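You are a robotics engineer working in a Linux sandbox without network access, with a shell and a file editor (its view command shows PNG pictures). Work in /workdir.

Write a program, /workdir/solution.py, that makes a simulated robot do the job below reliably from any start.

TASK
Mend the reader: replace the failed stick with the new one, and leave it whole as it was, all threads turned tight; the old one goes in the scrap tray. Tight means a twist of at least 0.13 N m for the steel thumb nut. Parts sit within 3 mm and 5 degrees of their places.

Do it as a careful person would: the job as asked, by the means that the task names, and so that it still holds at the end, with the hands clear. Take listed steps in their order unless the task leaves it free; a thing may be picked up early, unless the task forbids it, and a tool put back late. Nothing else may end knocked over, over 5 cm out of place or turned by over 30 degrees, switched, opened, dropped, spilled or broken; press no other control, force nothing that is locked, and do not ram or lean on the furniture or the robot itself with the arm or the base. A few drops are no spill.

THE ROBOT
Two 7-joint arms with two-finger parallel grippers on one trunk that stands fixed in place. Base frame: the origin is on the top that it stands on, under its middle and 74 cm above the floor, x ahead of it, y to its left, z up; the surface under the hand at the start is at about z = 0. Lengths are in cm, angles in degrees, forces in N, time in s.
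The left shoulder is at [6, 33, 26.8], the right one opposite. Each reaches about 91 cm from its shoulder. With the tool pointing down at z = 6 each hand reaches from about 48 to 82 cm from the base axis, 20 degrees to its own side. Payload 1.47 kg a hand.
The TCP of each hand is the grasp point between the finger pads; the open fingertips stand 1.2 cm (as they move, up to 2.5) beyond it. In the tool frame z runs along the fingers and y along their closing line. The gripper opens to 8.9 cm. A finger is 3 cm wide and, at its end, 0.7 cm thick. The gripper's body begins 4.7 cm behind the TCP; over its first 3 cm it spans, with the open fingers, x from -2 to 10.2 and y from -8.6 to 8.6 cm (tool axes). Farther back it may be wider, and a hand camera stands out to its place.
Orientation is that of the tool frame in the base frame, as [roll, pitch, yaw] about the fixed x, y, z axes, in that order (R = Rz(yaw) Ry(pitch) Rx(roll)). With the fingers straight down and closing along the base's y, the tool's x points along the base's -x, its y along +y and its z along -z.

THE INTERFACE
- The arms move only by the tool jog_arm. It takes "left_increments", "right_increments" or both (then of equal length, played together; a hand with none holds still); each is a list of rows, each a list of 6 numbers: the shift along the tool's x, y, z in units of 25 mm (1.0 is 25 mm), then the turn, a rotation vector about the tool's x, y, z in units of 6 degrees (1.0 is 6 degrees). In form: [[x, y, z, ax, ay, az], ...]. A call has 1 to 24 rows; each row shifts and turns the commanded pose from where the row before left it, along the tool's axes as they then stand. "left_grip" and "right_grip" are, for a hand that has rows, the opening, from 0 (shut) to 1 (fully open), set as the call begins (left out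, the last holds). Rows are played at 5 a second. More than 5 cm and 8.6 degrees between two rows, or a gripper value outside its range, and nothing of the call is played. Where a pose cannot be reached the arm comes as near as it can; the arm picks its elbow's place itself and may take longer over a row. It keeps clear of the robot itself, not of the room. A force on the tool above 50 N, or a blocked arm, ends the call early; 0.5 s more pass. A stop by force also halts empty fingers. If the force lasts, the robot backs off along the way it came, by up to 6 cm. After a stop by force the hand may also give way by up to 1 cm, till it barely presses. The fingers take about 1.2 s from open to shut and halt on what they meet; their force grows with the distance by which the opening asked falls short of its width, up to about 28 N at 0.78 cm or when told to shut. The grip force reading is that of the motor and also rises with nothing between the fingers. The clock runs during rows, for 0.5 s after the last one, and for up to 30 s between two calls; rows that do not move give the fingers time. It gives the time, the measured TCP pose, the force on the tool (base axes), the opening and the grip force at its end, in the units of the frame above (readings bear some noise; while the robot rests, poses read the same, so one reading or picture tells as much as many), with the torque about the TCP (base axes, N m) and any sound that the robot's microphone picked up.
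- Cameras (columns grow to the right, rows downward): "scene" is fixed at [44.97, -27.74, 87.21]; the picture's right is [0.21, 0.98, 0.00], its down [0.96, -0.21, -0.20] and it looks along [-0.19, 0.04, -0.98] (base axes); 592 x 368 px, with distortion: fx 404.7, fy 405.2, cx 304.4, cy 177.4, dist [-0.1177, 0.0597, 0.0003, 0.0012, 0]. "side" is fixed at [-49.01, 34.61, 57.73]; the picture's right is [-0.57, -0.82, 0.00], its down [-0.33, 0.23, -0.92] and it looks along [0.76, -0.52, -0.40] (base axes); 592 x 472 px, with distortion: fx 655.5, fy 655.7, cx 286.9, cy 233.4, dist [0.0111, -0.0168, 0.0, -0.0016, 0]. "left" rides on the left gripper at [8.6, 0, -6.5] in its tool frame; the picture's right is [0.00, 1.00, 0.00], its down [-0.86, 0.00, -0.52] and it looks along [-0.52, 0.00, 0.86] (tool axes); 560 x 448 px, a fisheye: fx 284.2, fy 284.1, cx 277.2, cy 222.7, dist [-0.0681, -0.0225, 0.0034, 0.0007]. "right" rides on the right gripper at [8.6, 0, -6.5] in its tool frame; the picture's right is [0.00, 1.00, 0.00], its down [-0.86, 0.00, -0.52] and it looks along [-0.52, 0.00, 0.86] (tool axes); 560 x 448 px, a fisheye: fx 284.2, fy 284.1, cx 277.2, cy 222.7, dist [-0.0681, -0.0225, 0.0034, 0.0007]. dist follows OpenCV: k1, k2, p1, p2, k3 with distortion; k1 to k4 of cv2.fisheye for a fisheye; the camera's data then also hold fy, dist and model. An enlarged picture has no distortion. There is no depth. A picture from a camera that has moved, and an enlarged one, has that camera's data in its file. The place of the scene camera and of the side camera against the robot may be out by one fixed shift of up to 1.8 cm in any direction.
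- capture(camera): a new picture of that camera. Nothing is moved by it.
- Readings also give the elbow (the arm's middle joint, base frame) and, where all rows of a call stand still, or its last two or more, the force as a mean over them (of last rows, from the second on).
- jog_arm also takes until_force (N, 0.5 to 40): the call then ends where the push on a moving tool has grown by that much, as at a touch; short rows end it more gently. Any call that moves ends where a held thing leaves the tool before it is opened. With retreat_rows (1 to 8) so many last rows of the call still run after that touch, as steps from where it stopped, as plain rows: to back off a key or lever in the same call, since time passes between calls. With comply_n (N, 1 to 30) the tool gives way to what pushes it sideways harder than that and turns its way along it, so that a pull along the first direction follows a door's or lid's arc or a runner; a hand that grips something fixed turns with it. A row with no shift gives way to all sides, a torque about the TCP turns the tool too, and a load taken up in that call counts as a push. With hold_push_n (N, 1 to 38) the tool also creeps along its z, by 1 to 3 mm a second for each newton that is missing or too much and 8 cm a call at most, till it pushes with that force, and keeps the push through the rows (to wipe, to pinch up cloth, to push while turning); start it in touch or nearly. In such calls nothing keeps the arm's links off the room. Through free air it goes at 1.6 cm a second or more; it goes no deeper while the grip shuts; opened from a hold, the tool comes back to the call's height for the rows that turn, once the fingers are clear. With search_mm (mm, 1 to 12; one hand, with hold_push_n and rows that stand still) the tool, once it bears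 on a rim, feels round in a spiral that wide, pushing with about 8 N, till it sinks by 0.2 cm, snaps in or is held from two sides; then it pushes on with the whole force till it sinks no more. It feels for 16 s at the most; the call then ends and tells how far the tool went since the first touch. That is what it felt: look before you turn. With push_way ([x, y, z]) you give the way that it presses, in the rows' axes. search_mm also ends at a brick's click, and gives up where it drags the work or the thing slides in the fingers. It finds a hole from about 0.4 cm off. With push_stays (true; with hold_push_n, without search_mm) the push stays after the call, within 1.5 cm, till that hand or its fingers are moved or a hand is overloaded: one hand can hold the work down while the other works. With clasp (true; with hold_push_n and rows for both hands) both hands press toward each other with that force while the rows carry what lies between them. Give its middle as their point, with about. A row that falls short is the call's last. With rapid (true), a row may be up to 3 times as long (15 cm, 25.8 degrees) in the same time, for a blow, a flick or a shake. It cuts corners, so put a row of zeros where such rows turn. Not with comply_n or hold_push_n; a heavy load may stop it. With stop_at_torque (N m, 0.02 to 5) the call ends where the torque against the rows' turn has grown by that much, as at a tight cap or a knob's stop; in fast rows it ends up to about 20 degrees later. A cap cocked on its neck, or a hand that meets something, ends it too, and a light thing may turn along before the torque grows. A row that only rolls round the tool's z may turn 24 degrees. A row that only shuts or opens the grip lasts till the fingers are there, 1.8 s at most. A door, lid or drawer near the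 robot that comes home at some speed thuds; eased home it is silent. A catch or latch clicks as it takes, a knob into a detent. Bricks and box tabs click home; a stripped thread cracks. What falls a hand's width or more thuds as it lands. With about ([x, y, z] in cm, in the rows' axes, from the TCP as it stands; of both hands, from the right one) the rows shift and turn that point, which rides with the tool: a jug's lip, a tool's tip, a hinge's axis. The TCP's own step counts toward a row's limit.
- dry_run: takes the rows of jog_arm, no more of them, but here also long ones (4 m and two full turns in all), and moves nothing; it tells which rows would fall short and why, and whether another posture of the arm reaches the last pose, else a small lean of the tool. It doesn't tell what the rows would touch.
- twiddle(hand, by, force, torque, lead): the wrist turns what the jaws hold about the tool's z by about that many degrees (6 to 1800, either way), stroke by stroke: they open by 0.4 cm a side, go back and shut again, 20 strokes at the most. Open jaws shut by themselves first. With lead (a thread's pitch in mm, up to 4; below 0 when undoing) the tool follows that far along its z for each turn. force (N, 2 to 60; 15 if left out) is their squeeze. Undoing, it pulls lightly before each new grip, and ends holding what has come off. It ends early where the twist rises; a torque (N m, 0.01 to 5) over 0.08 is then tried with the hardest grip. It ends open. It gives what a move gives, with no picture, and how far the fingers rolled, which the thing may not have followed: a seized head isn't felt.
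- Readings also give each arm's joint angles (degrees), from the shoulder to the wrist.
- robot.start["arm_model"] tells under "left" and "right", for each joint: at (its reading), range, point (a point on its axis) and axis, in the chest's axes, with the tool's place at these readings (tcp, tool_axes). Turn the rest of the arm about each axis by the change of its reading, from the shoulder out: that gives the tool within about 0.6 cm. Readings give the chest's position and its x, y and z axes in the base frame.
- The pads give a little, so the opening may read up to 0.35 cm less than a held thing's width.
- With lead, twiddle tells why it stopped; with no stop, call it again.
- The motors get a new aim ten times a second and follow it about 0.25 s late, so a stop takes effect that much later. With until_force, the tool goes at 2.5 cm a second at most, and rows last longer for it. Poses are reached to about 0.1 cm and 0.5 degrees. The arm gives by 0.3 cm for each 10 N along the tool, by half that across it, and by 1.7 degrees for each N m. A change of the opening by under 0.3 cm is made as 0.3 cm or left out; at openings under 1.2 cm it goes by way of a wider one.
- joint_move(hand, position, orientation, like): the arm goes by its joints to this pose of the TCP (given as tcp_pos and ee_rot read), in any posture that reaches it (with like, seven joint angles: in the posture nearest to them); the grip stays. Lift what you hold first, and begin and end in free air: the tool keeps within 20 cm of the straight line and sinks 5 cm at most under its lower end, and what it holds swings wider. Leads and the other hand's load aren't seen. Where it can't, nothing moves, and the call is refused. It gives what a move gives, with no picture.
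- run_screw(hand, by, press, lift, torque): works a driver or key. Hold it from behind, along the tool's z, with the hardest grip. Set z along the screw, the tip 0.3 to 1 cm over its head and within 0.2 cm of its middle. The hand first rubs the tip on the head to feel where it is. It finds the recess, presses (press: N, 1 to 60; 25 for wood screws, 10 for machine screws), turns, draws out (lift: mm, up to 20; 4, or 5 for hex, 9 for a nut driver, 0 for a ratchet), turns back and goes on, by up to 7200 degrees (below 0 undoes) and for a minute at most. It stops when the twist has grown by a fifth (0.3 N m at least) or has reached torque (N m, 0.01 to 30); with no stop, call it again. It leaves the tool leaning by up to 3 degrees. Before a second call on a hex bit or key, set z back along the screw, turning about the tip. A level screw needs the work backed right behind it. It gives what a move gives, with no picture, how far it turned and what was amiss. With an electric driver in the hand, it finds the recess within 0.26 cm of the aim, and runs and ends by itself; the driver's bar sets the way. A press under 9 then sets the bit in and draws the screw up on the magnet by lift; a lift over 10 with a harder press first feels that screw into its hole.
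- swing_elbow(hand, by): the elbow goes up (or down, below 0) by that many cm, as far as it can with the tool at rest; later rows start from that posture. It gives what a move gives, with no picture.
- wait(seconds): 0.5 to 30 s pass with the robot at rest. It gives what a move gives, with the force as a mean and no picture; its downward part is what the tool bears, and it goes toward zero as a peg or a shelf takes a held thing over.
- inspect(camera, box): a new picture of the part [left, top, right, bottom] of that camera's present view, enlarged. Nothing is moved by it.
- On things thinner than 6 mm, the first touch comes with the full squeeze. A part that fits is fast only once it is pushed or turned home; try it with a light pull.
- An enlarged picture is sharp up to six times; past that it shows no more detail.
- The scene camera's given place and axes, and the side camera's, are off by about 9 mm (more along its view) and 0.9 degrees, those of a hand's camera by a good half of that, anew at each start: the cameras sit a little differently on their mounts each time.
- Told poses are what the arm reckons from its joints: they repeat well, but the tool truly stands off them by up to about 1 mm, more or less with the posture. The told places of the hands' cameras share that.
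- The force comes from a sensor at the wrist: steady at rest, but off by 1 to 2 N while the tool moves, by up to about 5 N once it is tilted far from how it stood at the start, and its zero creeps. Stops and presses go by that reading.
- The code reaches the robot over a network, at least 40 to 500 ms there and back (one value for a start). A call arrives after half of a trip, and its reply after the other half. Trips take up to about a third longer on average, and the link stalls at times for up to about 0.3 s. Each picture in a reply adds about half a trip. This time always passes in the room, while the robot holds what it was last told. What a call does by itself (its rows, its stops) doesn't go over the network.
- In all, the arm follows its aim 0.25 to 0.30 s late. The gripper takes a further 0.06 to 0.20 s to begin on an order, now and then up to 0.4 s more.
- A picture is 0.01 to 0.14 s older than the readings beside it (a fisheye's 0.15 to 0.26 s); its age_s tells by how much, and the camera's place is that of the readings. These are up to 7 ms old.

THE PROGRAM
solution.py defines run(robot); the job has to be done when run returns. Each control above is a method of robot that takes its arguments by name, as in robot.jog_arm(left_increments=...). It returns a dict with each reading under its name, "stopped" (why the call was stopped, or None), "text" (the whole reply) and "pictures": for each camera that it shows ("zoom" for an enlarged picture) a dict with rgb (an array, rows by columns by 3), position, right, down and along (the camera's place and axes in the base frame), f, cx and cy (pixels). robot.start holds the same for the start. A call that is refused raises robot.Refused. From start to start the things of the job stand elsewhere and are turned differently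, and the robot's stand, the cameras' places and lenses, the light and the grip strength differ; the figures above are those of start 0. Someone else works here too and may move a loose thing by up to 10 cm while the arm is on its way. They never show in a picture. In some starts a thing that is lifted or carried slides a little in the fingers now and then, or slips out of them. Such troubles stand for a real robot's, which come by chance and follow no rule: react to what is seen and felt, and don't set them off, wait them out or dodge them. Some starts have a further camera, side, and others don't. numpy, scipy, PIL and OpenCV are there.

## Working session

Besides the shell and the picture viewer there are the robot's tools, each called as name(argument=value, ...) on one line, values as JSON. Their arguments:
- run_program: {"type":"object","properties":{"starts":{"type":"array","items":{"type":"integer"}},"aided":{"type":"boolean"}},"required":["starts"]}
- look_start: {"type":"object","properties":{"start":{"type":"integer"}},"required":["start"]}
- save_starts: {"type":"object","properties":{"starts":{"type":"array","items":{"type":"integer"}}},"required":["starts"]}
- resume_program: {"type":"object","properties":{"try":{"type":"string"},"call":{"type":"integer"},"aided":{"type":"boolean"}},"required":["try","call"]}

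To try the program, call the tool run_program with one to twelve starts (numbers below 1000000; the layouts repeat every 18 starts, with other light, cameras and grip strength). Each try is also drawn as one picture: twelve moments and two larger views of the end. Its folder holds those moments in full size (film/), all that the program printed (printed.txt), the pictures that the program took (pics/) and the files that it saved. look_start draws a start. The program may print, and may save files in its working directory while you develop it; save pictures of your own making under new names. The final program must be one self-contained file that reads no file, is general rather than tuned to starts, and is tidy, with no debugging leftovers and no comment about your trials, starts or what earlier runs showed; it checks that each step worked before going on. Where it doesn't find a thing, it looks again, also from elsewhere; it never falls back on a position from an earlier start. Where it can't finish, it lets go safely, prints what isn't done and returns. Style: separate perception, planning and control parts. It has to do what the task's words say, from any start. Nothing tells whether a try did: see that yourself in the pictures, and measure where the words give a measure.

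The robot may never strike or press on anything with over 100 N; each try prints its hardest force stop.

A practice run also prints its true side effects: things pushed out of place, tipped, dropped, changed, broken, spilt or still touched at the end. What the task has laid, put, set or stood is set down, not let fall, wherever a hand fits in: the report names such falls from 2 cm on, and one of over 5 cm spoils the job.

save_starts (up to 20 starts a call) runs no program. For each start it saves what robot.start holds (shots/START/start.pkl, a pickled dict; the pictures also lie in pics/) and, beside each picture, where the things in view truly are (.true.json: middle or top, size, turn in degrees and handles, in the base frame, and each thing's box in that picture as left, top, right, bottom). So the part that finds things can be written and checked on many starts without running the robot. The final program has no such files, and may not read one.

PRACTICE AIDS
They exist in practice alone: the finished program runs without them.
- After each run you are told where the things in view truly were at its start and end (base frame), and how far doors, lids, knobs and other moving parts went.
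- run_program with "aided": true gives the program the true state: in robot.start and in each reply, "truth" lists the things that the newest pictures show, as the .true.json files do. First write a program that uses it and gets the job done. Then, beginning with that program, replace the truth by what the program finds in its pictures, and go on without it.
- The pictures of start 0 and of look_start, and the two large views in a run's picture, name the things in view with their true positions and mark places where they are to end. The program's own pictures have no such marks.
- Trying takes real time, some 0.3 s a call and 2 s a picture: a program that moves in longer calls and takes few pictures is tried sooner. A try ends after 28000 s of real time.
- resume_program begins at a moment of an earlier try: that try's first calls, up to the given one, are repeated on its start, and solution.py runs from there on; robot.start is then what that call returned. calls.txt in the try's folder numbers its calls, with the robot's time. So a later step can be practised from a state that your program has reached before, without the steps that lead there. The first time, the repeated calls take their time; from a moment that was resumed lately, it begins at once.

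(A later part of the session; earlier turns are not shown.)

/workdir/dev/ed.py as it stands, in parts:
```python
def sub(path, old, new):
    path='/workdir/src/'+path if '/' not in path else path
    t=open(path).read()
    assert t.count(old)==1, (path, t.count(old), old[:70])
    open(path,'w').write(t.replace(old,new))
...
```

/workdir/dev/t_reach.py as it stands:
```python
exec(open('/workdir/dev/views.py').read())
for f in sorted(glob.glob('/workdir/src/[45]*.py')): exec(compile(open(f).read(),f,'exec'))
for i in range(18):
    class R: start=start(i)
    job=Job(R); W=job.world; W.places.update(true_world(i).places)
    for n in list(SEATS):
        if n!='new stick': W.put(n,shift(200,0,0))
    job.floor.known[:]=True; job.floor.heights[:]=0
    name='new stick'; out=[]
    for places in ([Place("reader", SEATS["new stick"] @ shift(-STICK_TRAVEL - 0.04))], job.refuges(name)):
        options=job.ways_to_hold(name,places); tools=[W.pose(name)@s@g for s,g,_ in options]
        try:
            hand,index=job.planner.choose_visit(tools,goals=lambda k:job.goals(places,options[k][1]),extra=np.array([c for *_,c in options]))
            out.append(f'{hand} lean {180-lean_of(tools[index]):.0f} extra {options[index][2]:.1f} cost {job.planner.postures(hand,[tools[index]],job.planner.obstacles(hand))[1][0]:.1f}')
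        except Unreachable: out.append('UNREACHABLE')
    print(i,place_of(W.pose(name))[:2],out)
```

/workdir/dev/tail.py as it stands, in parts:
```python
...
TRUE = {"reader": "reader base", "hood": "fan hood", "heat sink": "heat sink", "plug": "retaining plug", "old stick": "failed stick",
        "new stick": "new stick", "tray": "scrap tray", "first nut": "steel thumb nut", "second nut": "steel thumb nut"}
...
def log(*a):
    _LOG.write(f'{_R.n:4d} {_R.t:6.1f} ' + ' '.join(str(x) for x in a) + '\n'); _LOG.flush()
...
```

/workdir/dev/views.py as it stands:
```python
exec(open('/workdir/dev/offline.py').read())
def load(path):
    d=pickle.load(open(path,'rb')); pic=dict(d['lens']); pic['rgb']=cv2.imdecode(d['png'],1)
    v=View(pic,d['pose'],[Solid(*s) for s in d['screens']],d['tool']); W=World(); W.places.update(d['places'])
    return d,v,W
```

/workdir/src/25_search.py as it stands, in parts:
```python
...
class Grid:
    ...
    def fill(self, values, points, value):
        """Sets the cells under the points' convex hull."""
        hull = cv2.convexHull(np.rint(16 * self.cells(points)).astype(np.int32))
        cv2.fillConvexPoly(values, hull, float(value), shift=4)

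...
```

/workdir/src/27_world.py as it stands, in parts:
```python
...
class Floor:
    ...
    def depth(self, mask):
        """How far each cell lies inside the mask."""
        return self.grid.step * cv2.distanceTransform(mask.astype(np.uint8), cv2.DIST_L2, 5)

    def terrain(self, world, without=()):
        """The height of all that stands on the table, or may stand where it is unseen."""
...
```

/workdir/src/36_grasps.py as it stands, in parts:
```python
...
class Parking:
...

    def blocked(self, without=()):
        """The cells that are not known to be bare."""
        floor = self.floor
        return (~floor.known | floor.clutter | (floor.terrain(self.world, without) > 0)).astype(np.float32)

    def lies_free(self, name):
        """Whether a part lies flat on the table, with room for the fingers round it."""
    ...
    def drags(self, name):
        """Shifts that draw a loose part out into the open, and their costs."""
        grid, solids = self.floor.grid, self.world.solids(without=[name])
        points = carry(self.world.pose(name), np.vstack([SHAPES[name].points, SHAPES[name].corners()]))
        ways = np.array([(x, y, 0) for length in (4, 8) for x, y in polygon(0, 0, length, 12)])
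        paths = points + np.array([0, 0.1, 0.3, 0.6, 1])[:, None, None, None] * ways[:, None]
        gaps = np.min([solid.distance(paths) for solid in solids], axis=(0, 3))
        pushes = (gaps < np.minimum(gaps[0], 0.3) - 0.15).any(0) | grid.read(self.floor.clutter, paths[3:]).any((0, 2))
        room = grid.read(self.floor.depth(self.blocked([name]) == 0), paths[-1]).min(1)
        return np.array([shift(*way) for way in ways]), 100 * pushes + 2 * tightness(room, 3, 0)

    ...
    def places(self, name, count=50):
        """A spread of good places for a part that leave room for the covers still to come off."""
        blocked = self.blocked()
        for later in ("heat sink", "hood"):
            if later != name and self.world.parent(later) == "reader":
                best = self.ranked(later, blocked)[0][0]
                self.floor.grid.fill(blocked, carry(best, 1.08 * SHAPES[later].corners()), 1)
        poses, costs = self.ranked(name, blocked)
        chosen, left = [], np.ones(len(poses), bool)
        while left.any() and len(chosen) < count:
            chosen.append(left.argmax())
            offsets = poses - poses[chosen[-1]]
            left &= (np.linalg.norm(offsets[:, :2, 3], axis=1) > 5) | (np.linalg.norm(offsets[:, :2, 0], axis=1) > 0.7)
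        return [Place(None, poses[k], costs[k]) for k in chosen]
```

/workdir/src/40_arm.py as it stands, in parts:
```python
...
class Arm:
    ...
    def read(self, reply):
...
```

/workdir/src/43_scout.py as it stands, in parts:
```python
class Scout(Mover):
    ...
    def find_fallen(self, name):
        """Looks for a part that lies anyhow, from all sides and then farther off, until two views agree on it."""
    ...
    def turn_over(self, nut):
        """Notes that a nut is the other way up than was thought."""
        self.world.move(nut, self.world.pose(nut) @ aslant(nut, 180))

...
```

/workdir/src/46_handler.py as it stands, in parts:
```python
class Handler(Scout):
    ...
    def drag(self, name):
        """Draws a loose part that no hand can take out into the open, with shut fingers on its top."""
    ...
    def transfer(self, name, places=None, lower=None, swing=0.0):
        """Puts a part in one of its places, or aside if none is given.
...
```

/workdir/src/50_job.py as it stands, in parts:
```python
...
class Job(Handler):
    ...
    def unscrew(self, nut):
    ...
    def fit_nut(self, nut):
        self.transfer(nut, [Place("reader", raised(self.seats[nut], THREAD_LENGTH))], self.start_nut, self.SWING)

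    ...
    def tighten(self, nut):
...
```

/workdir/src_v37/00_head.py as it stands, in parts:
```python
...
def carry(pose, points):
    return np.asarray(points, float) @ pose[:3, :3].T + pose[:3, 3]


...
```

```bash
cd /workdir && cat src/33_planner.py src/40_arm.py
```

```text
def sweeps(shoulder, starts, goals, count):
    """Paths from starts to goals that arc about the shoulder: (2, n, count, 4, 4).

    The first set spins the tool the shorter way against the arm, the second the other way.
    """
    def polar(poses):
        x, y = (poses[:, :2, 3] - shoulder[:2]).T
        return np.c_[np.hypot(x, y), np.degrees(np.arctan2(y, x)), poses[:, 2, 3]]

    def heading(poses):
        return np.degrees(np.arctan2(poses[:, 1, 0], poses[:, 0, 0]))

    def about_z(angles):
        return Rotation.from_rotvec(np.outer(np.radians(angles), [0, 0, 1]))

    first, change = polar(starts), polar(goals) - polar(starts)
    short = wrap(heading(goals) - heading(starts) - change[:, 1])
    begin, end = Rotation.from_matrix(starts[:, :3, :3]), Rotation.from_matrix(goals[:, :3, :3])
    lean = ((about_z(change[:, 1] + short) * begin).inv() * end).as_rotvec()
    paths = np.tile(np.eye(4), (2, len(starts), count, 1, 1))
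    for k, share in enumerate(np.linspace(0, 1, count)):
        radius, bearing, z = (first + share * change).T
        paths[:, :, k, :3, 3] = np.c_[shoulder[0] + radius * np.cos(np.radians(bearing)),
                                      shoulder[1] + radius * np.sin(np.radians(bearing)), z]
        for way, spin in enumerate((short, short - np.where(short > 0, 360, -360))):
            rotation = about_z(share * (change[:, 1] + spin)) * begin * Rotation.from_rotvec(share * lean)
            paths[way, :, k, :3, :3] = rotation.as_matrix()
    return paths


def lifted(poses, height):
    """The poses, raised to this height where they are lower."""
    poses = np.array(poses)
    poses[..., 2, 3] = np.maximum(poses[..., 2, 3], height)
    return poses


def hand_gap(first, first_opening, second, second_opening):
    """The least distance between two hands, near enough."""
    def one_way(pose, opening, other, other_opening):
        points = carry(inverse(other) @ pose, hand_points(opening))
        return min(Solid.box(*box).distance(points).min() for box in hand_boxes(other_opening))

    return min(one_way(first, first_opening, second, second_opening),
               one_way(second, second_opening, first, first_opening))


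class Planner:
    """Chooses hands, postures and paths.  A cost under 2 is easy, one over 10 is not to be tried."""

    JUMP, IMPOSSIBLE = 3.0, 25.0    # the costs of a move by joints, and beyond which nothing is tried
    SAFE_HEIGHT = 34.0              # over everything on the table
    STRAY_HEIGHT = 2.4              # of a loose thing that may have been moved unseen
    SHYNESS = 2.0                   # the robot keeps an arm so far from the other one

    def __init__(self, arms, world, floor):
        self.arms, self.world, self.floor = arms, world, floor
        self.random = np.random.default_rng(0)
        self.ground = self.wide_ground = None
        self.refresh()
        self.resting = {hand: arms[hand].chain.body(self.postures(hand, [self.rest_pose(hand)], MAST)[0][0])
                        for hand in HANDS}

    def refresh(self):
        terrain = self.floor.terrain(self.world)
        self.ground, self.wide_ground = self.floor.grid.grown(terrain, 0.8), self.floor.grid.grown(terrain, 4)

    def rest_pose(self, hand):
        """Behind the shoulder, and so far out that the elbow leans away from the table."""
        chain = self.arms[hand].chain
        return shift(*chain.shoulder[:2], self.SAFE_HEIGHT) @ turn(z=-150 * chain.side) @ shift(52) @ pointing_down(0)

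    def obstacles(self, hand, other_at_rest=True):
        other = self.arms[other_hand(hand)]
        body = self.resting[other.name] if other_at_rest else other.chain.body(other.joints)
        return np.vstack([MAST, body[:-len(HAND)] + [0, 0, 0, self.SHYNESS], body[-len(HAND):]])

    def cost(self, hand, joints, obstacles, swing=0.0):
        """How awkward each posture is; swing is the roll that the wrist must have to spare."""
        chain, grid = self.arms[hand].chain, self.floor.grid
        tools, points, axes = chain.forward(joints)
        room = np.minimum(joints - chain.low, chain.high - joints)
        room[:, 6] -= swing
        rates = chain.jacobian(tools, points, axes)
        agility = np.sqrt(np.abs(np.linalg.eigvalsh(rates @ rates.transpose(0, 2, 1))[:, 0]))
        spheres = chain.spheres(tools, points, axes)
        trunk, moving = np.split(spheres, [len(COLUMN + UPPER_ARM)], 1)
        limb = moving[:, :-len(HAND)]
        body = np.einsum("nij,pj->npi", tools[:, :3, :3], HAND_BODY) + tools[:, None, :3, 3]
        over_ground = np.minimum((limb[..., 2] - limb[..., 3] - grid.read(self.wide_ground, limb)).min(1),
                                 (body[..., 2] - grid.read(self.ground, body)).min(1))
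        dead_ends = sum(ramp(np.linalg.norm((tools - pose)[:, :3] * [5, 0, 10, 1], axis=(1, 2)), 5, 0)
                        for pose in self.arms[hand].dead_ends)
        gap = np.minimum(gaps(spheres[:, len(COLUMN):], obstacles), gaps(moving[:, len(FOREARM):], trunk) - 1)
        return (2 * tightness(room, 20, 3).sum(1) + 10 * tightness(room, 4, 0).sum(1) + 10 * dead_ends
                + 2 * tightness(agility, 0.25, 0.08) + 2 * tightness(joints[:, 3], 72, 45)
                + 4 * tightness(gap, 4, 0) + 20 * ramp(gap, -0.5, -2.5)
                + 3 * tightness(over_ground, 2, -1)
                + 0.4 * (joints[:, 2] / 90) ** 2 + 6 * ramp(np.abs(joints[:, 2]), 90, 130)
                + 5 * ramp(np.abs(joints[:, 4]), 70, 120) + 4 * ramp(joints[:, 5], 18, -6))   # the wrist would flip

    def postures(self, hand, goals, obstacles, swing=0.0, count=20):
        """The best posture for each goal, and its cost."""
        chain, goals = self.arms[hand].chain, np.array(goals)
        seeds = chain.seeds(goals, count, self.random).reshape(-1, 7)
        joints, misses = chain.solve(seeds, np.repeat(goals, count, 0), 14, free=True)
        costs = (self.cost(hand, joints, obstacles, swing) + 100 * ramp(misses, 0.2, 1)).reshape(-1, count)
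        best = costs.argmin(1)
        return joints.reshape(-1, count, 7)[np.arange(len(goals)), best], costs.min(1)

    def ease_of(self, tools):
        """The cost of each tool pose for the hand that reaches it better."""
        self.refresh()
        return np.min([self.postures(hand, tools, self.obstacles(hand))[1] for hand in HANDS], 0)

    def follow(self, hand, joints, paths, obstacles, swing=0.0):
        """The cost of following each path (n, count, 4, 4) from each posture, and the postures at the end."""
        chain, worst = self.arms[hand].chain, np.zeros(len(joints))
        begin = self.cost(hand, joints, obstacles)
        for k in range(paths.shape[1]):
            joints, misses = chain.solve(joints, paths[:, k], 3)
            on_the_way = 0.6 * (self.cost(hand, joints, obstacles) - begin) + 100 * ramp(misses, 0.5, 1.5)
            worst = np.maximum(worst, on_the_way)
        return np.maximum(worst, self.cost(hand, joints, obstacles, swing)), joints

    def onward(self, hand, joints, starts, goals, swing=0.0):
        """The cost of going on from each start, in that posture, to its goal, over the low things."""
        paths = sweeps(self.arms[hand].chain.shoulder, lifted(starts, 10), lifted(goals, 10), 10)
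        paths = np.concatenate([paths, np.broadcast_to(goals[:, None], (2, len(goals), 1, 4, 4))], 2)
        costs, _ = self.follow(hand, np.tile(joints, (2, 1)), np.concatenate(paths), self.obstacles(hand), swing)
        return costs.reshape(2, -1).min(0)

    def choose_visit(self, tools, hands=HANDS, swing=0.0, goals=None, goal_swing=0.0, extra=0.0):
        """The hand and the index of the best of these tool poses.

        goals: for each tool pose, the tool poses one of which has to be reached next, with their costs.
        """
        self.refresh()
        tools, choices = np.array(tools), []
        for hand in hands:
            arm = self.arms[hand]
            joints, costs = self.postures(hand, tools, self.obstacles(hand), swing)
            costs = costs + extra + 0.6 * ramp(np.abs(joints - arm.joints).max(1), 30, 180)
            costs += 0.8 * (arm.at_rest and not self.arms[other_hand(hand)].at_rest)
            for index in np.argsort(costs)[:6]:
                later = 0.0
                if goals is not None and costs[index] < self.IMPOSSIBLE:
                    later = self.goal_costs(hand, joints[index], tools[index], *goals(index), goal_swing).min()
                choices.append((costs[index] + later, hand, index))
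        cost, hand, index = min(choices)
        if cost > self.IMPOSSIBLE:
            raise Unreachable("no hand reaches there")
        return hand, index

    def goal_costs(self, hand, joints, start, goals, extra, swing):
        count = len(goals)
        costs = self.onward(hand, np.tile(joints, (count, 1)), np.tile(start, (count, 1, 1)), goals, swing)
        if costs.min() > 2 * self.JUMP:
            costs = np.minimum(costs, self.postures(hand, goals, self.obstacles(hand), swing)[1] + 2 * self.JUMP)
        return costs + extra

    def choose_goal(self, hand, goals, extra=0.0, swing=0.0):
        """The index of the tool pose that this hand goes on to best."""
        self.refresh()
        arm = self.arms[hand]
        costs = self.goal_costs(hand, arm.joints, arm.pose, np.array(goals), extra, swing)
        if costs.min() > self.IMPOSSIBLE:
            raise Unreachable(f"the {hand} hand doesn't reach there")
        return costs.argmin()

    def choose_pair(self, holds, works):
        """The holding hand and the indices of the best pair among two lists of (pose, opening, cost)."""
        self.refresh()
        postures = {}
        for hand in HANDS:
            chain, fixed = self.arms[hand].chain, self.obstacles(hand)[:len(MAST) + len(COLUMN) + 1]
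            for role, options in (("hold", holds), ("work", works)):
                joints, costs = self.postures(hand, [option[0] for option in options], fixed)
                postures[hand, role] = chain.spheres(*chain.forward(joints)), costs + [o[2] for o in options]
        ranked = []
        for hand in HANDS:
            (first, first_costs), (second, second_costs) = postures[hand, "hold"], postures[other_hand(hand), "work"]
            limb = -len(HAND)
            room = np.minimum(gaps(first[:, None, :limb], second[None]), gaps(first[:, None], second[None, :, :limb]))
            costs = first_costs[:, None] + second_costs[None] + 4 * tightness(room - self.SHYNESS, 3, -1)
            ranked += [(cost, hand, *pair) for pair, cost in np.ndenumerate(costs)]
        best = (self.IMPOSSIBLE,)
        for cost, hand, hold, work in sorted(ranked):
            if cost >= best[0]:
                break
            gap = hand_gap(*holds[hold][:2], *works[work][:2])
            best = min(best, (cost + 6 * tightness(gap, 1.8, 0.7), hand, hold, work))
        if len(best) == 1:
            raise Failure("the hands can't work there together")
        return best[1:]

    def calibration_poses(self, hand, reader):
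        """Five tool poses over the reader, spread in roll and place, that the hand reaches with ease."""
        self.refresh()
        outward = place_of(reader)[:2] - self.arms[hand].chain.shoulder[:2]
        reach = np.linalg.norm(outward)
        middle = place_of(reader)[:2] + outward / reach * np.clip(np.clip(reach, 34, 60) - reach, -8, 8)
        pattern = [shift(y=y) @ pointing_down(roll) for roll, y in ((-60, 0), (-10, 6), (0, 0), (10, -6), (60, 0))]
        bearing = np.degrees(np.arctan2(outward[1], outward[0]))
        sets = np.array([[flat(*middle, 14, bearing + azimuth) @ pose for pose in pattern] for azimuth in (0, -45, 45)])
        costs = self.postures(hand, np.concatenate(sets), self.obstacles(hand))[1].reshape(len(sets), -1)
        return sets[(costs.max(1) + [0, 0.5, 0.5]).argmin()]

    def clear_height(self, hand, path):
        """The tool height at which the hand and its load pass over all things along the path."""
        points = [hand_points(self.arms[hand].opening)]
        for name in self.world.riders(hand):
            points.append(carry(self.world.offset(name), np.vstack([SHAPES[name].points, SHAPES[name].corners()])))
        points = np.einsum("nij,pj->npi", path[:, :3, :3], np.vstack(points))
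        ground = np.maximum(self.floor.grid.read(self.ground, points + path[:, None, :3, 3]), self.STRAY_HEIGHT)
        return (ground - points[..., 2]).max() + 1.0

    def cleared(self, hand, pose):
        """A tool pose, raised as far as the things under it need."""
        return lifted(pose, self.clear_height(hand, pose[None]))

    def station(self, hand, pose):
        """An upright tool pose high over this one, at an easy distance from the shoulder."""
        shoulder = self.arms[hand].chain.shoulder[:2]
        outward = pose[:2, 3] - shoulder
        place = shoulder + unit(outward) * np.clip(np.linalg.norm(outward), 30, 48)
        return shift(*place, self.SAFE_HEIGHT) @ pointing_down(yaw_of(pose))

    def approach(self, hand, goal, swing=0.0):
        """The station over a goal, the posture there that leads to the goal's best, and the cost of that."""
        obstacles, station = self.obstacles(hand, other_at_rest=False), self.station(hand, goal)
        posture, cost = self.postures(hand, [goal], obstacles, swing, count=60)
        way_up = sweeps(self.arms[hand].chain.shoulder, goal[None], station[None], 16)[0]
        return station, self.follow(hand, posture, way_up, obstacles)[1][0], cost[0]

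    def route(self, hand, goal, then, swing=0.0):
        """The best path to the goal after which the pose `then` can follow, and its cost."""
        self.refresh()
        arm, shoulder = self.arms[hand], self.arms[hand].chain.shoulder
        arcs = []
        for way, direct in enumerate(sweeps(shoulder, arm.pose[None], goal[None], 50)[:, 0]):
            least = self.clear_height(hand, direct)
            arcs += [sweeps(shoulder, lifted([arm.pose], height), lifted([goal], height), 37)[way, 0]
                     for height in (least, least + 10, self.SAFE_HEIGHT + 8)]
        paths = np.array([[*arc[::2], (arc[-1] + goal) / 2, goal, then] for arc in arcs])
        costs, _ = self.follow(hand, np.tile(arm.joints, (len(paths), 1)), paths,
                               self.obstacles(hand, other_at_rest=False), swing)
        costs += np.tile([0, 0.7, 1.4], 2) + np.repeat([0, 0.5], 3)
        arc = arcs[costs.argmin()]
        length, angle = np.sum([apart(*pair) for pair in zip(arc, arc[1:])], 0)
        rows = max(length / 3.2, angle / 7)
        arc = arc[::next((skip for skip in (36, 18, 12, 9, 6, 4, 3, 2) if 36 / skip >= rows), 1)]
        return [arc[0], *arc, arc[-1], goal], costs.min() + 8 * ramp(length, 60, 100)


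# ======================================================================================
# Control
# ======================================================================================

STILL, UP = np.zeros(6), np.array([0.0, 0.0, 1.0])


class Arm:
    """One arm with its gripper and camera.

    pose is where the tool is read to be.  aim is where it was told to be, which is what rows start from;
    the two differ by the arm's give while it is strained by a push or pull.
    """

    ROW_UNITS, FULL_OPENING = np.array([2.5, 2.5, 2.5, 6, 6, 6]), 8.9
    GIVE = 0.045    # cm for each N

    def __init__(self, robot, name, world, arms):
        self.robot, self.name, self.world, self.arms = robot, name, world, arms
        self.chain = Chain(robot.start["arm_model"][name], robot.start["chest position"])
        self.camera = Camera(robot, name, doubt=3.0)
        self.at_rest = self.strained = self.bumped = False
        self.asked_opening = self.FULL_OPENING
        self.dead_ends = []     # tool poses that it failed to get to
        self.read(robot.start)
        self.aim, self.free_force = self.pose, self.force
        self.mount = inverse(self.pose) @ self.camera.first.pose

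    def read(self, reply):
        self.pose = shift(*reply[f"{self.name}_tcp_pos"])
        self.pose[:3, :3] = Rotation.from_euler("xyz", reply[f"{self.name}_ee_rot"], degrees=True).as_matrix()
        self.joints = np.array(reply[f"{self.name}_joint angles"])
        self.force, self.torque = np.array(reply[f"{self.name}_force"]), np.array(reply[f"{self.name}_wrist_torque"])
        self.opening = reply[f"{self.name}_grip_width"]
        self.heard = reply.get("heard")
        self.world.put(self.name, self.pose)

    @property
    def load(self):
        """The name of the part in the fingers, if any."""
        return next(iter(self.world.riders(self.name)), None)

    def call(self, control, **arguments):
        try:
            reply = getattr(self.robot, control)(**arguments)
        except self.robot.Refused as refusal:
            raise Failure(f"the robot refused a move ({refusal})") from refusal
        for arm in self.arms.values():
            arm.read(reply)
            if reply["stopped"] and arm.strained:       # a stop gives both arms a new aim
                arm.aim = shift(*-self.GIVE * arm.push) @ arm.pose
        return reply["stopped"]

    def jog(self, steps, opening=None, **options):
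        """Plays steps along the tool's axes; gives the reason if they were cut short."""
        options[f"{self.name}_increments"] = (np.array(steps) / self.ROW_UNITS).tolist()
        if opening is not None:
            self.asked_opening = opening
            options[f"{self.name}_grip"] = float(np.clip(opening / self.FULL_OPENING, 0, 1))
        stopped = self.call("jog_arm", **options)
        self.track(functools.reduce(nudge, steps, self.aim), stopped)
        return stopped

    def track(self, aim, stopped):
        """Notes the aim after a move.  The tool stands a little off it by chance, so readings count in part."""
        if self.strained:
            self.aim = self.aim if stopped else aim
        elif not stopped and self.is_at(aim, 0.16, 0.8):
            self.aim = nudge(aim, 0.3 * between(aim, self.pose))
        else:
            self.aim = self.pose
        self.feel_load(stopped)

    def feel_load(self, stopped):
        """Raises Dropped if the fingers have closed where the load was."""
        name = self.load
        if name and stopped:
            self.call("wait", seconds=0.6)
        if name and abs(self.opening - GRASPS[name].width) > 0.4:
            self.world.put(name, levelled(self.world.pose(name)))
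            self.strained = False
            self.grip(GRASPS[name].opening)
            raise Dropped(f"the {name} slipped out of the fingers")

    def grip(self, opening):
        self.jog([STILL], opening)

    def glide(self, poses, pace=3.5, opening=None, **options):
        """Goes straight through the poses at so many cm a row; a pose given twice is a short halt."""
        steps, here = [], self.aim
        for pose in poses:
            distance, angle = apart(here, pose)
            count = int(max(distance / pace, angle / 7.5)) + 1
            way, rotation = (place_of(pose) - place_of(here)) / count, between(here, pose)[3:] / count
            for _ in range(count):
                steps.append(np.r_[way @ here[:3, :3], rotation])
                here = nudge(here, steps[-1])
        steps.append(STILL)
        for first in range(0, len(steps), 24):
            stopped = self.jog(steps[first:first + 24], opening, **options)
            if stopped:
                return stopped
        return None

    def is_at(self, pose, distance=0.6, angle=2.5):
        return bool(np.all(np.less(apart(self.pose, pose), (distance, angle))))

    def move(self, *poses, pace=3.5):
        """Goes through free air."""
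        stopped = self.glide(poses, pace)
        if stopped:
            raise Failure(f"the {self.name} arm was stopped ({stopped})")
        if not self.is_at(poses[-1], 1.5, 5):
            self.dead_ends.append(poses[-1])
            raise Unreachable(f"the {self.name} arm falls short")

    def settle(self, pose):
        """Goes to a nearby pose and makes up for the small errors of the move."""
        for _ in range(3):
            if np.any(np.greater(apart(self.aim, pose), (0.035, 0.25))):
                self.move(pose, pace=1.5)

    def feel(self, pose, force, pace):
        """Goes toward a pose until it touches something; tells whether it did."""
        touched = self.glide([pose], pace, until_force=force) is not None
        if not touched and not self.is_at(pose, 0.25 + self.GIVE * force):
            self.dead_ends.append(pose)
        return touched

    def rise(self, height, pace=1.5):
        self.move(raised(self.aim, height), pace=pace)

    def jump(self, pose, posture):
        """Goes by the joints, which can change the arm's posture; tells whether the robot found a way."""
        angles = Rotation.from_matrix(pose[:3, :3]).as_euler("xyz", degrees=True)
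        try:
            stopped = self.call("joint_move", hand=self.name, position=place_of(pose).tolist(),
                                orientation=angles.tolist(), like=np.asarray(posture).tolist())
        except Failure:
            return False
        self.track(pose, stopped)
        return not stopped

    def step_along(self, way, length):
        return np.r_[length * way @ self.pose[:3, :3], 0, 0, 0]

    @property
    def push(self):
        """The force on the tool, less what was read when it was last known to be free."""
        return self.force - self.free_force

    def zero_force(self):
        self.free_force = self.force

    def urge(self, way, limit, travel):
        """Pushes or pulls bit by bit and gives way sideways; true once it clicks or has come so far with ease."""
        start, bearing, self.strained = place_of(self.pose), self.push, True
        for _ in range(30):
            sideways = np.cross(way, np.cross(self.push - bearing, way))
            stopped = self.jog([self.step_along(way + sideways / 6, 0.07)] * 2 + [STILL])
            resistance = -self.push @ way
            if self.heard:
                return True
            if stopped or resistance > limit or (place_of(self.pose) - start) @ way > travel:
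                return not stopped and resistance < 4
        return False

    def bear(self, force):
        """Leans on what it touches; true once the tool bears this force, or at a click."""
        start, self.strained = place_of(self.pose), True
        for _ in range(16):
            surplus = self.push - force
            if np.linalg.norm(surplus) < 2.5 or self.heard:
                return True
            step = self.step_along(unit(surplus), min(0.013 * np.linalg.norm(surplus), 0.14))
            if self.jog([step, step, STILL]) or np.linalg.norm(place_of(self.pose) - start) > 0.8:
                break
        return False

    def ease(self):
        """Takes the strain off the tool without moving it."""
        self.glide([self.pose], 0.3)
        self.strained = False

    def wiggle(self):
        """Circles on what it touches, pressing lightly, so that a part finds its hole."""
        pressed, self.strained = raised(self.aim, -0.2), True
        rings = np.vstack([polygon(0, 0, radius, 8) for radius in (0.15, 0.26)])
        self.glide([pressed] + [shift(x, y) @ pressed for x, y in rings] + [pressed])
        self.ease()


class Mover:
    """Brings the hands from place to place."""

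    def __init__(self, robot):
        self.world, self.floor = World(), Floor()
        self.arms = {}
        self.arms.update({hand: Arm(robot, hand, self.world, self.arms) for hand in HANDS})
        self.planner = Planner(self.arms, self.world, self.floor)

    def travel(self, arm, goal, then=None, swing=0.0):
        """Goes over all things to the goal, in a posture from which `then` can follow; true if it got there."""
        then = goal if then is None else then
        arm.at_rest = False
        for attempt in range(3):
            path, cost = self.planner.route(arm.name, goal, then, swing)
            station, posture, least = self.planner.approach(arm.name, then, swing)
            if attempt or cost > least + self.planner.JUMP * (2 if arm.load else 1):
                self.regroup(arm, station, posture)
                path, _ = self.planner.route(arm.name, goal, then, swing)
            if self.follow(arm, path):
                return True
            if arm.bumped:
                break
        arm.dead_ends.append(then)
        return False

    @staticmethod
    def follow(arm, path):
        arm.bumped = not arm.is_at(path[-1], 0.15, 0.6) and bool(arm.glide(path, 2.2 if arm.load else 3.5))
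        return not arm.bumped and arm.is_at(path[-1])

    def regroup(self, arm, station, posture):
        """Goes up, and by the joints to a posture high over the table."""
        above = self.planner.station(arm.name, arm.pose)
        self.follow(arm, self.planner.route(arm.name, above, above)[0])
        if not arm.jump(station, posture):
            arm.jump(*self.planner.approach(arm.name, above)[:2])
            if not arm.jump(station, posture):
                self.follow(arm, self.planner.route(arm.name, station, station)[0])
                arm.jump(station, posture)

    def rest(self, arm):
        if not arm.at_rest and not self.travel(arm, self.planner.rest_pose(arm.name)):
            raise Failure(f"the {arm.name} arm finds no way back")
        arm.at_rest = True

    def clear_view(self):
        for arm in self.arms.values():
            self.rest(arm)

    def use(self, hand):
        """Gets the other arm out of the way."""
        self.rest(self.arms[other_hand(hand)])
        return self.arms[hand]

    def hover_over(self, place, height, azimuths=range(0, 360, 45)):
        """Brings an empty hand over a place, its camera toward one of the azimuths; gives its arm."""
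        tools = [shift(*place[:2], height) @ pointing_down(azimuth) for azimuth in azimuths]
        for _ in range(3):
            hand, index = self.planner.choose_visit(tools, [hand for hand in HANDS if not self.arms[hand].load])
            if self.travel(self.use(hand), self.planner.cleared(hand, tools[index])):
                return self.arms[hand]
        raise Unreachable("no hand finds a way there")
```

```bash
cd /workdir && time python3 dev/t_reach.py; grep -v '^==' runs/037_start36/printed.txt | head -20
```

```text
0 [ 17.21 -32.48] ['UNREACHABLE', 'UNREACHABLE']
1 [ 20.86 -22.88] ['left lean 0 extra 0.0 cost 0.2', 'left lean 0 extra 0.0 cost 0.2']
2 [ 13.82 -14.55] ['left lean 0 extra 0.0 cost 0.0', 'left lean 0 extra 0.0 cost 0.0']
3 [ 22.55 -21.83] ['left lean 0 extra 0.0 cost 0.0', 'left lean 0 extra 0.0 cost 0.0']
4 [ 12.44 -12.17] ['left lean 0 extra 0.0 cost 0.0', 'left lean 0 extra 0.0 cost 0.0']
5 [ 21.79 -29.76] ['left lean 0 extra 0.0 cost 0.8', 'left lean 0 extra 0.0 cost 0.8']
6 [ 12.84 -19.58] ['right lean 14 extra 1.0 cost 1.7', 'left lean 14 extra 1.0 cost 0.1']
7 [ 34.63 -24.95] ['right lean 0 extra 0.0 cost 0.1', 'right lean 0 extra 0.0 cost 0.1']
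8 [ 21.97 -29.47] ['left lean 0 extra 0.0 cost 2.5', 'left lean 0 extra 0.0 cost 2.4']
9 [ 10.46 -23.18] ['left lean 14 extra 1.0 cost 4.4', 'left lean 14 extra 1.0 cost 4.4']
10 [ 27.91 -12.88] ['right lean 0 extra 0.0 cost 0.1', 'right lean 0 extra 0.0 cost 0.1']
11 [ 11.21 -13.47] ['left lean 0 extra 0.0 cost 0.0', 'left lean 0 extra 0.0 cost 0.0']
12 [ 19.02 -10.25] ['left lean 0 extra 0.0 cost 0.0', 'left lean 0 extra 0.0 cost 0.0']
13 [ 15.24 -23.84] ['left lean 14 extra 1.0 cost 12.5', 'left lean 14 extra 1.0 cost 12.5']
14 [ 20.85 -17.23] ['left lean 0 extra 0.0 cost 0.0', 'left lean 0 extra 0.0 cost 0.0']
15 [ 33.84 -61.38] ['right lean 14 extra 1.0 cost 0.5', 'right lean 0 extra 0.0 cost 0.0']
16 [ 16.57 -21.52] ['left lean 0 extra 0.0 cost 3.4', 'left lean 0 extra 0.0 cost 3.4']
17 [ 23.08 -25.62] ['left lean 0 extra 0.0 cost 0.1', 'left lean 0 extra 0.0 cost 0.1']
[468 948s] Trouble: no hand reaches there; trying another way.
[495 1011s] Trouble: no hand reaches there; trying another way.
[495 1011s] Trouble: no hand reaches there; trying another way.
[495 1011s] Trouble: no hand reaches there; trying another way.
[495 1011s] Trouble: no hand reaches there; trying another way.
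[495 1011s] Trouble: no hand reaches there; trying another way.
[495 1011s] Trouble: no hand reaches there; trying another way.
[495 1011s] Trouble: no hand reaches there; trying another way.
[495 1011s] Trouble: no hand reaches there; trying another way.
[495 1011s] Trouble: the new stick does not go into its place; beginning the step again.
[497 1027s] Trouble: no hand reaches there; trying another way.
[497 1027s] Trouble: no hand reaches there; trying another way.
[497 1027s] Trouble: no hand reaches there; trying another way.
[497 1027s] Trouble: no hand reaches there; trying another way.
[497 1027s] Trouble: no hand reaches there; trying another way.
[497 1027s] Trouble: no hand reaches there; trying another way.
[497 1027s] Trouble: no hand reaches there; trying another way.
[497 1027s] Trouble: no hand reaches there; trying another way.
[497 1027s] Trouble: no hand reaches there; trying another way.
[497 1027s] Trouble: the new stick does not go into its place; beginning the step again.
real	0m46.199s
user	0m45.559s
sys	0m0.608s
```

```bash
cd /workdir && python3 - <<'E'
exec(open('/workdir/dev/ed.py').read())
sub('src/36_grasps.py','''        room = grid.read(self.floor.depth(self.blocked([name]) == 0), paths[-1]).min(1)
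''','''        room = grid.read(self.floor.depth(self.floor.terrain(self.world, [name]) == 0), paths[-1]).min(1)
''')
sub('src/36_grasps.py','''    def blocked(self, without=()):
        """The cells that are not known to be bare."""
        floor = self.floor
        return (~floor.known | floor.clutter | (floor.terrain(self.world, without) > 0)).astype(np.float32)

''','')
sub('src/36_grasps.py','''        blocked = self.blocked()
        for later''','''        floor = self.floor
        blocked = (~floor.known | floor.clutter | (floor.terrain(self.world) > 0)).astype(np.float32)
        for later''')
sub('src/36_grasps.py','''                self.floor.grid.fill(blocked, carry(best''','''                floor.grid.fill(blocked, carry(best''')
E
python3 dev/t_drag.py; cat dev/ed.py
cat > /tmp/probe38.py <<'E'
S = int(os.getcwd().split('start')[-1])
n = 'first nut'
def T(name): return [(t['centre'], t.get('tilt'), t.get('yaw')) for t in _R.truth or [] if t['name'] == TRUE[name] and 'centre' in t]
if S % 18 == 0:
    job.transfer('new stick')
elif S in (73, 76):
    job.unscrew(n); job.transfer(n)
    log('PROBE flip'); job.turn_over(n); job.fallen[n] = []; job.find_fallen(n); job.transfer(n)
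    log('PROBE fit'); job.fit_nut(n); log('PROBE tighten'); job.tighten(n)
elif S == 74:
    job.unscrew(n); job.transfer(n); log('PROBE fit'); job.fit_nut(n)
    job.transfer(n); log('PROBE drag nut'); job.drag(n); log('PROBE drag stick'); job.drag('new stick')
elif S == 85:
    job.transfer('new stick')
raise SystemExit
E
python3 dev/build.py stop=3 probe=/tmp/probe38.py probe_step=1 no_let_go=1 && python3 dev/undefined.py; grep -n "def aslant" -A8 src/*.py
```

```text
[((4.0, 0.0), 0.0), ((3.0, 2.0), 0.2), ((2.0, 3.0), 0.7), ((0.0, 4.0), 0.4), ((-2.0, 3.0), 2.0), ((-3.0, 2.0), 2.0), ((-4.0, 0.0), 2.0), ((-3.0, -2.0), 2.0), ((-2.0, -3.0), 2.0), ((-0.0, -4.0), 2.0), ((2.0, -3.0), 1.3), ((3.0, -2.0), 0.0), ((8.0, 0.0), 0.7), ((7.0, 4.0), 102.0), ((4.0, 7.0), 102.0), ((0.0, 8.0), 102.0), ((-4.0, 7.0), 2.0), ((-7.0, 4.0), 2.0), ((-8.0, 0.0), 2.0), ((-7.0, -4.0), 2.0), ((-4.0, -7.0), 2.0), ((-0.0, -8.0), 2.0), ((4.0, -7.0), 1.3), ((7.0, -4.0), 0.2)]
right [ 17.81 -32.52   3.24] lean 29.99999999999997 (array([[ 68.94, -90.87, -90.65, 165.25, -65.67, 107.62, -31.7 ]]), array([3.09]))
2.384453773498535
[((4.0, 0.0), 2.0), ((3.0, 2.0), 2.0), ((2.0, 3.0), 2.0), ((0.0, 4.0), 2.0), ((-2.0, 3.0), 2.0), ((-3.0, 2.0), 2.0), ((-4.0, 0.0), 2.0), ((-3.0, -2.0), 2.0), ((-2.0, -3.0), 2.0), ((-0.0, -4.0), 2.0), ((2.0, -3.0), 2.0), ((3.0, -2.0), 2.0), ((8.0, 0.0), 0.5), ((7.0, 4.0), 0.2), ((4.0, 7.0), 1.3), ((0.0, 8.0), 1.0), ((-4.0, 7.0), 0.0), ((-7.0, 4.0), 0.0), ((-8.0, 0.0), 0.1), ((-7.0, -4.0), 0.4), ((-4.0, -7.0), 0.0), ((-0.0, -8.0), 1.0), ((4.0, -7.0), 2.0), ((7.0, -4.0), 2.0)]
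left [18.7  -8.65  3.91] lean 0.0 (array([[ 78.78,  13.36,  -5.58, 136.05,   2.53,  30.67, 116.17]]), array([0.13]))
1.20322585105896
def sub(path, old, new):
    path='/workdir/src/'+path if '/' not in path else path
    t=open(path).read()
    assert t.count(old)==1, (path, t.count(old), old[:70])
    open(path,'w').write(t.replace(old,new))
def between(path, start, end, new):
    path='/workdir/src/'+path if '/' not in path else path
    t=open(path).read()
    assert t.count(start)==1, (path, t.count(start), start[:70])
    a=t.index(start); b=len(t) if end is None else t.index(end,a+1)
    open(path,'w').write(t[:a]+new+t[b:])
undefined {}
attrs set()
unused []
long lines []
src/10_parts.py:222:def aslant(name, lean):
src/10_parts.py-223-    """A round part that leans by this angle about its y, with a rim on the table."""
src/10_parts.py-224-    radius, height = (0.75, PLUG_HEIGHT) if name == "plug" else (1.06, NUT_HEIGHT)
src/10_parts.py-225-    sine, cosine = np.abs([np.sin(np.radians(lean)), np.cos(np.radians(lean))])
src/10_parts.py-226-    return shift(z=radius * sine + height / 2 * cosine) @ turn(y=lean) @ shift(z=-height / 2)
src/10_parts.py-227-
src/10_parts.py-228-
src/10_parts.py-229-UPRIGHT = np.eye(4)
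src/10_parts.py-230-FALLEN_SHAPES = {**SHAPES, "plug": fallen_plug_shape(), **dict.fromkeys(NUTS, fallen_nut_shape())}
```

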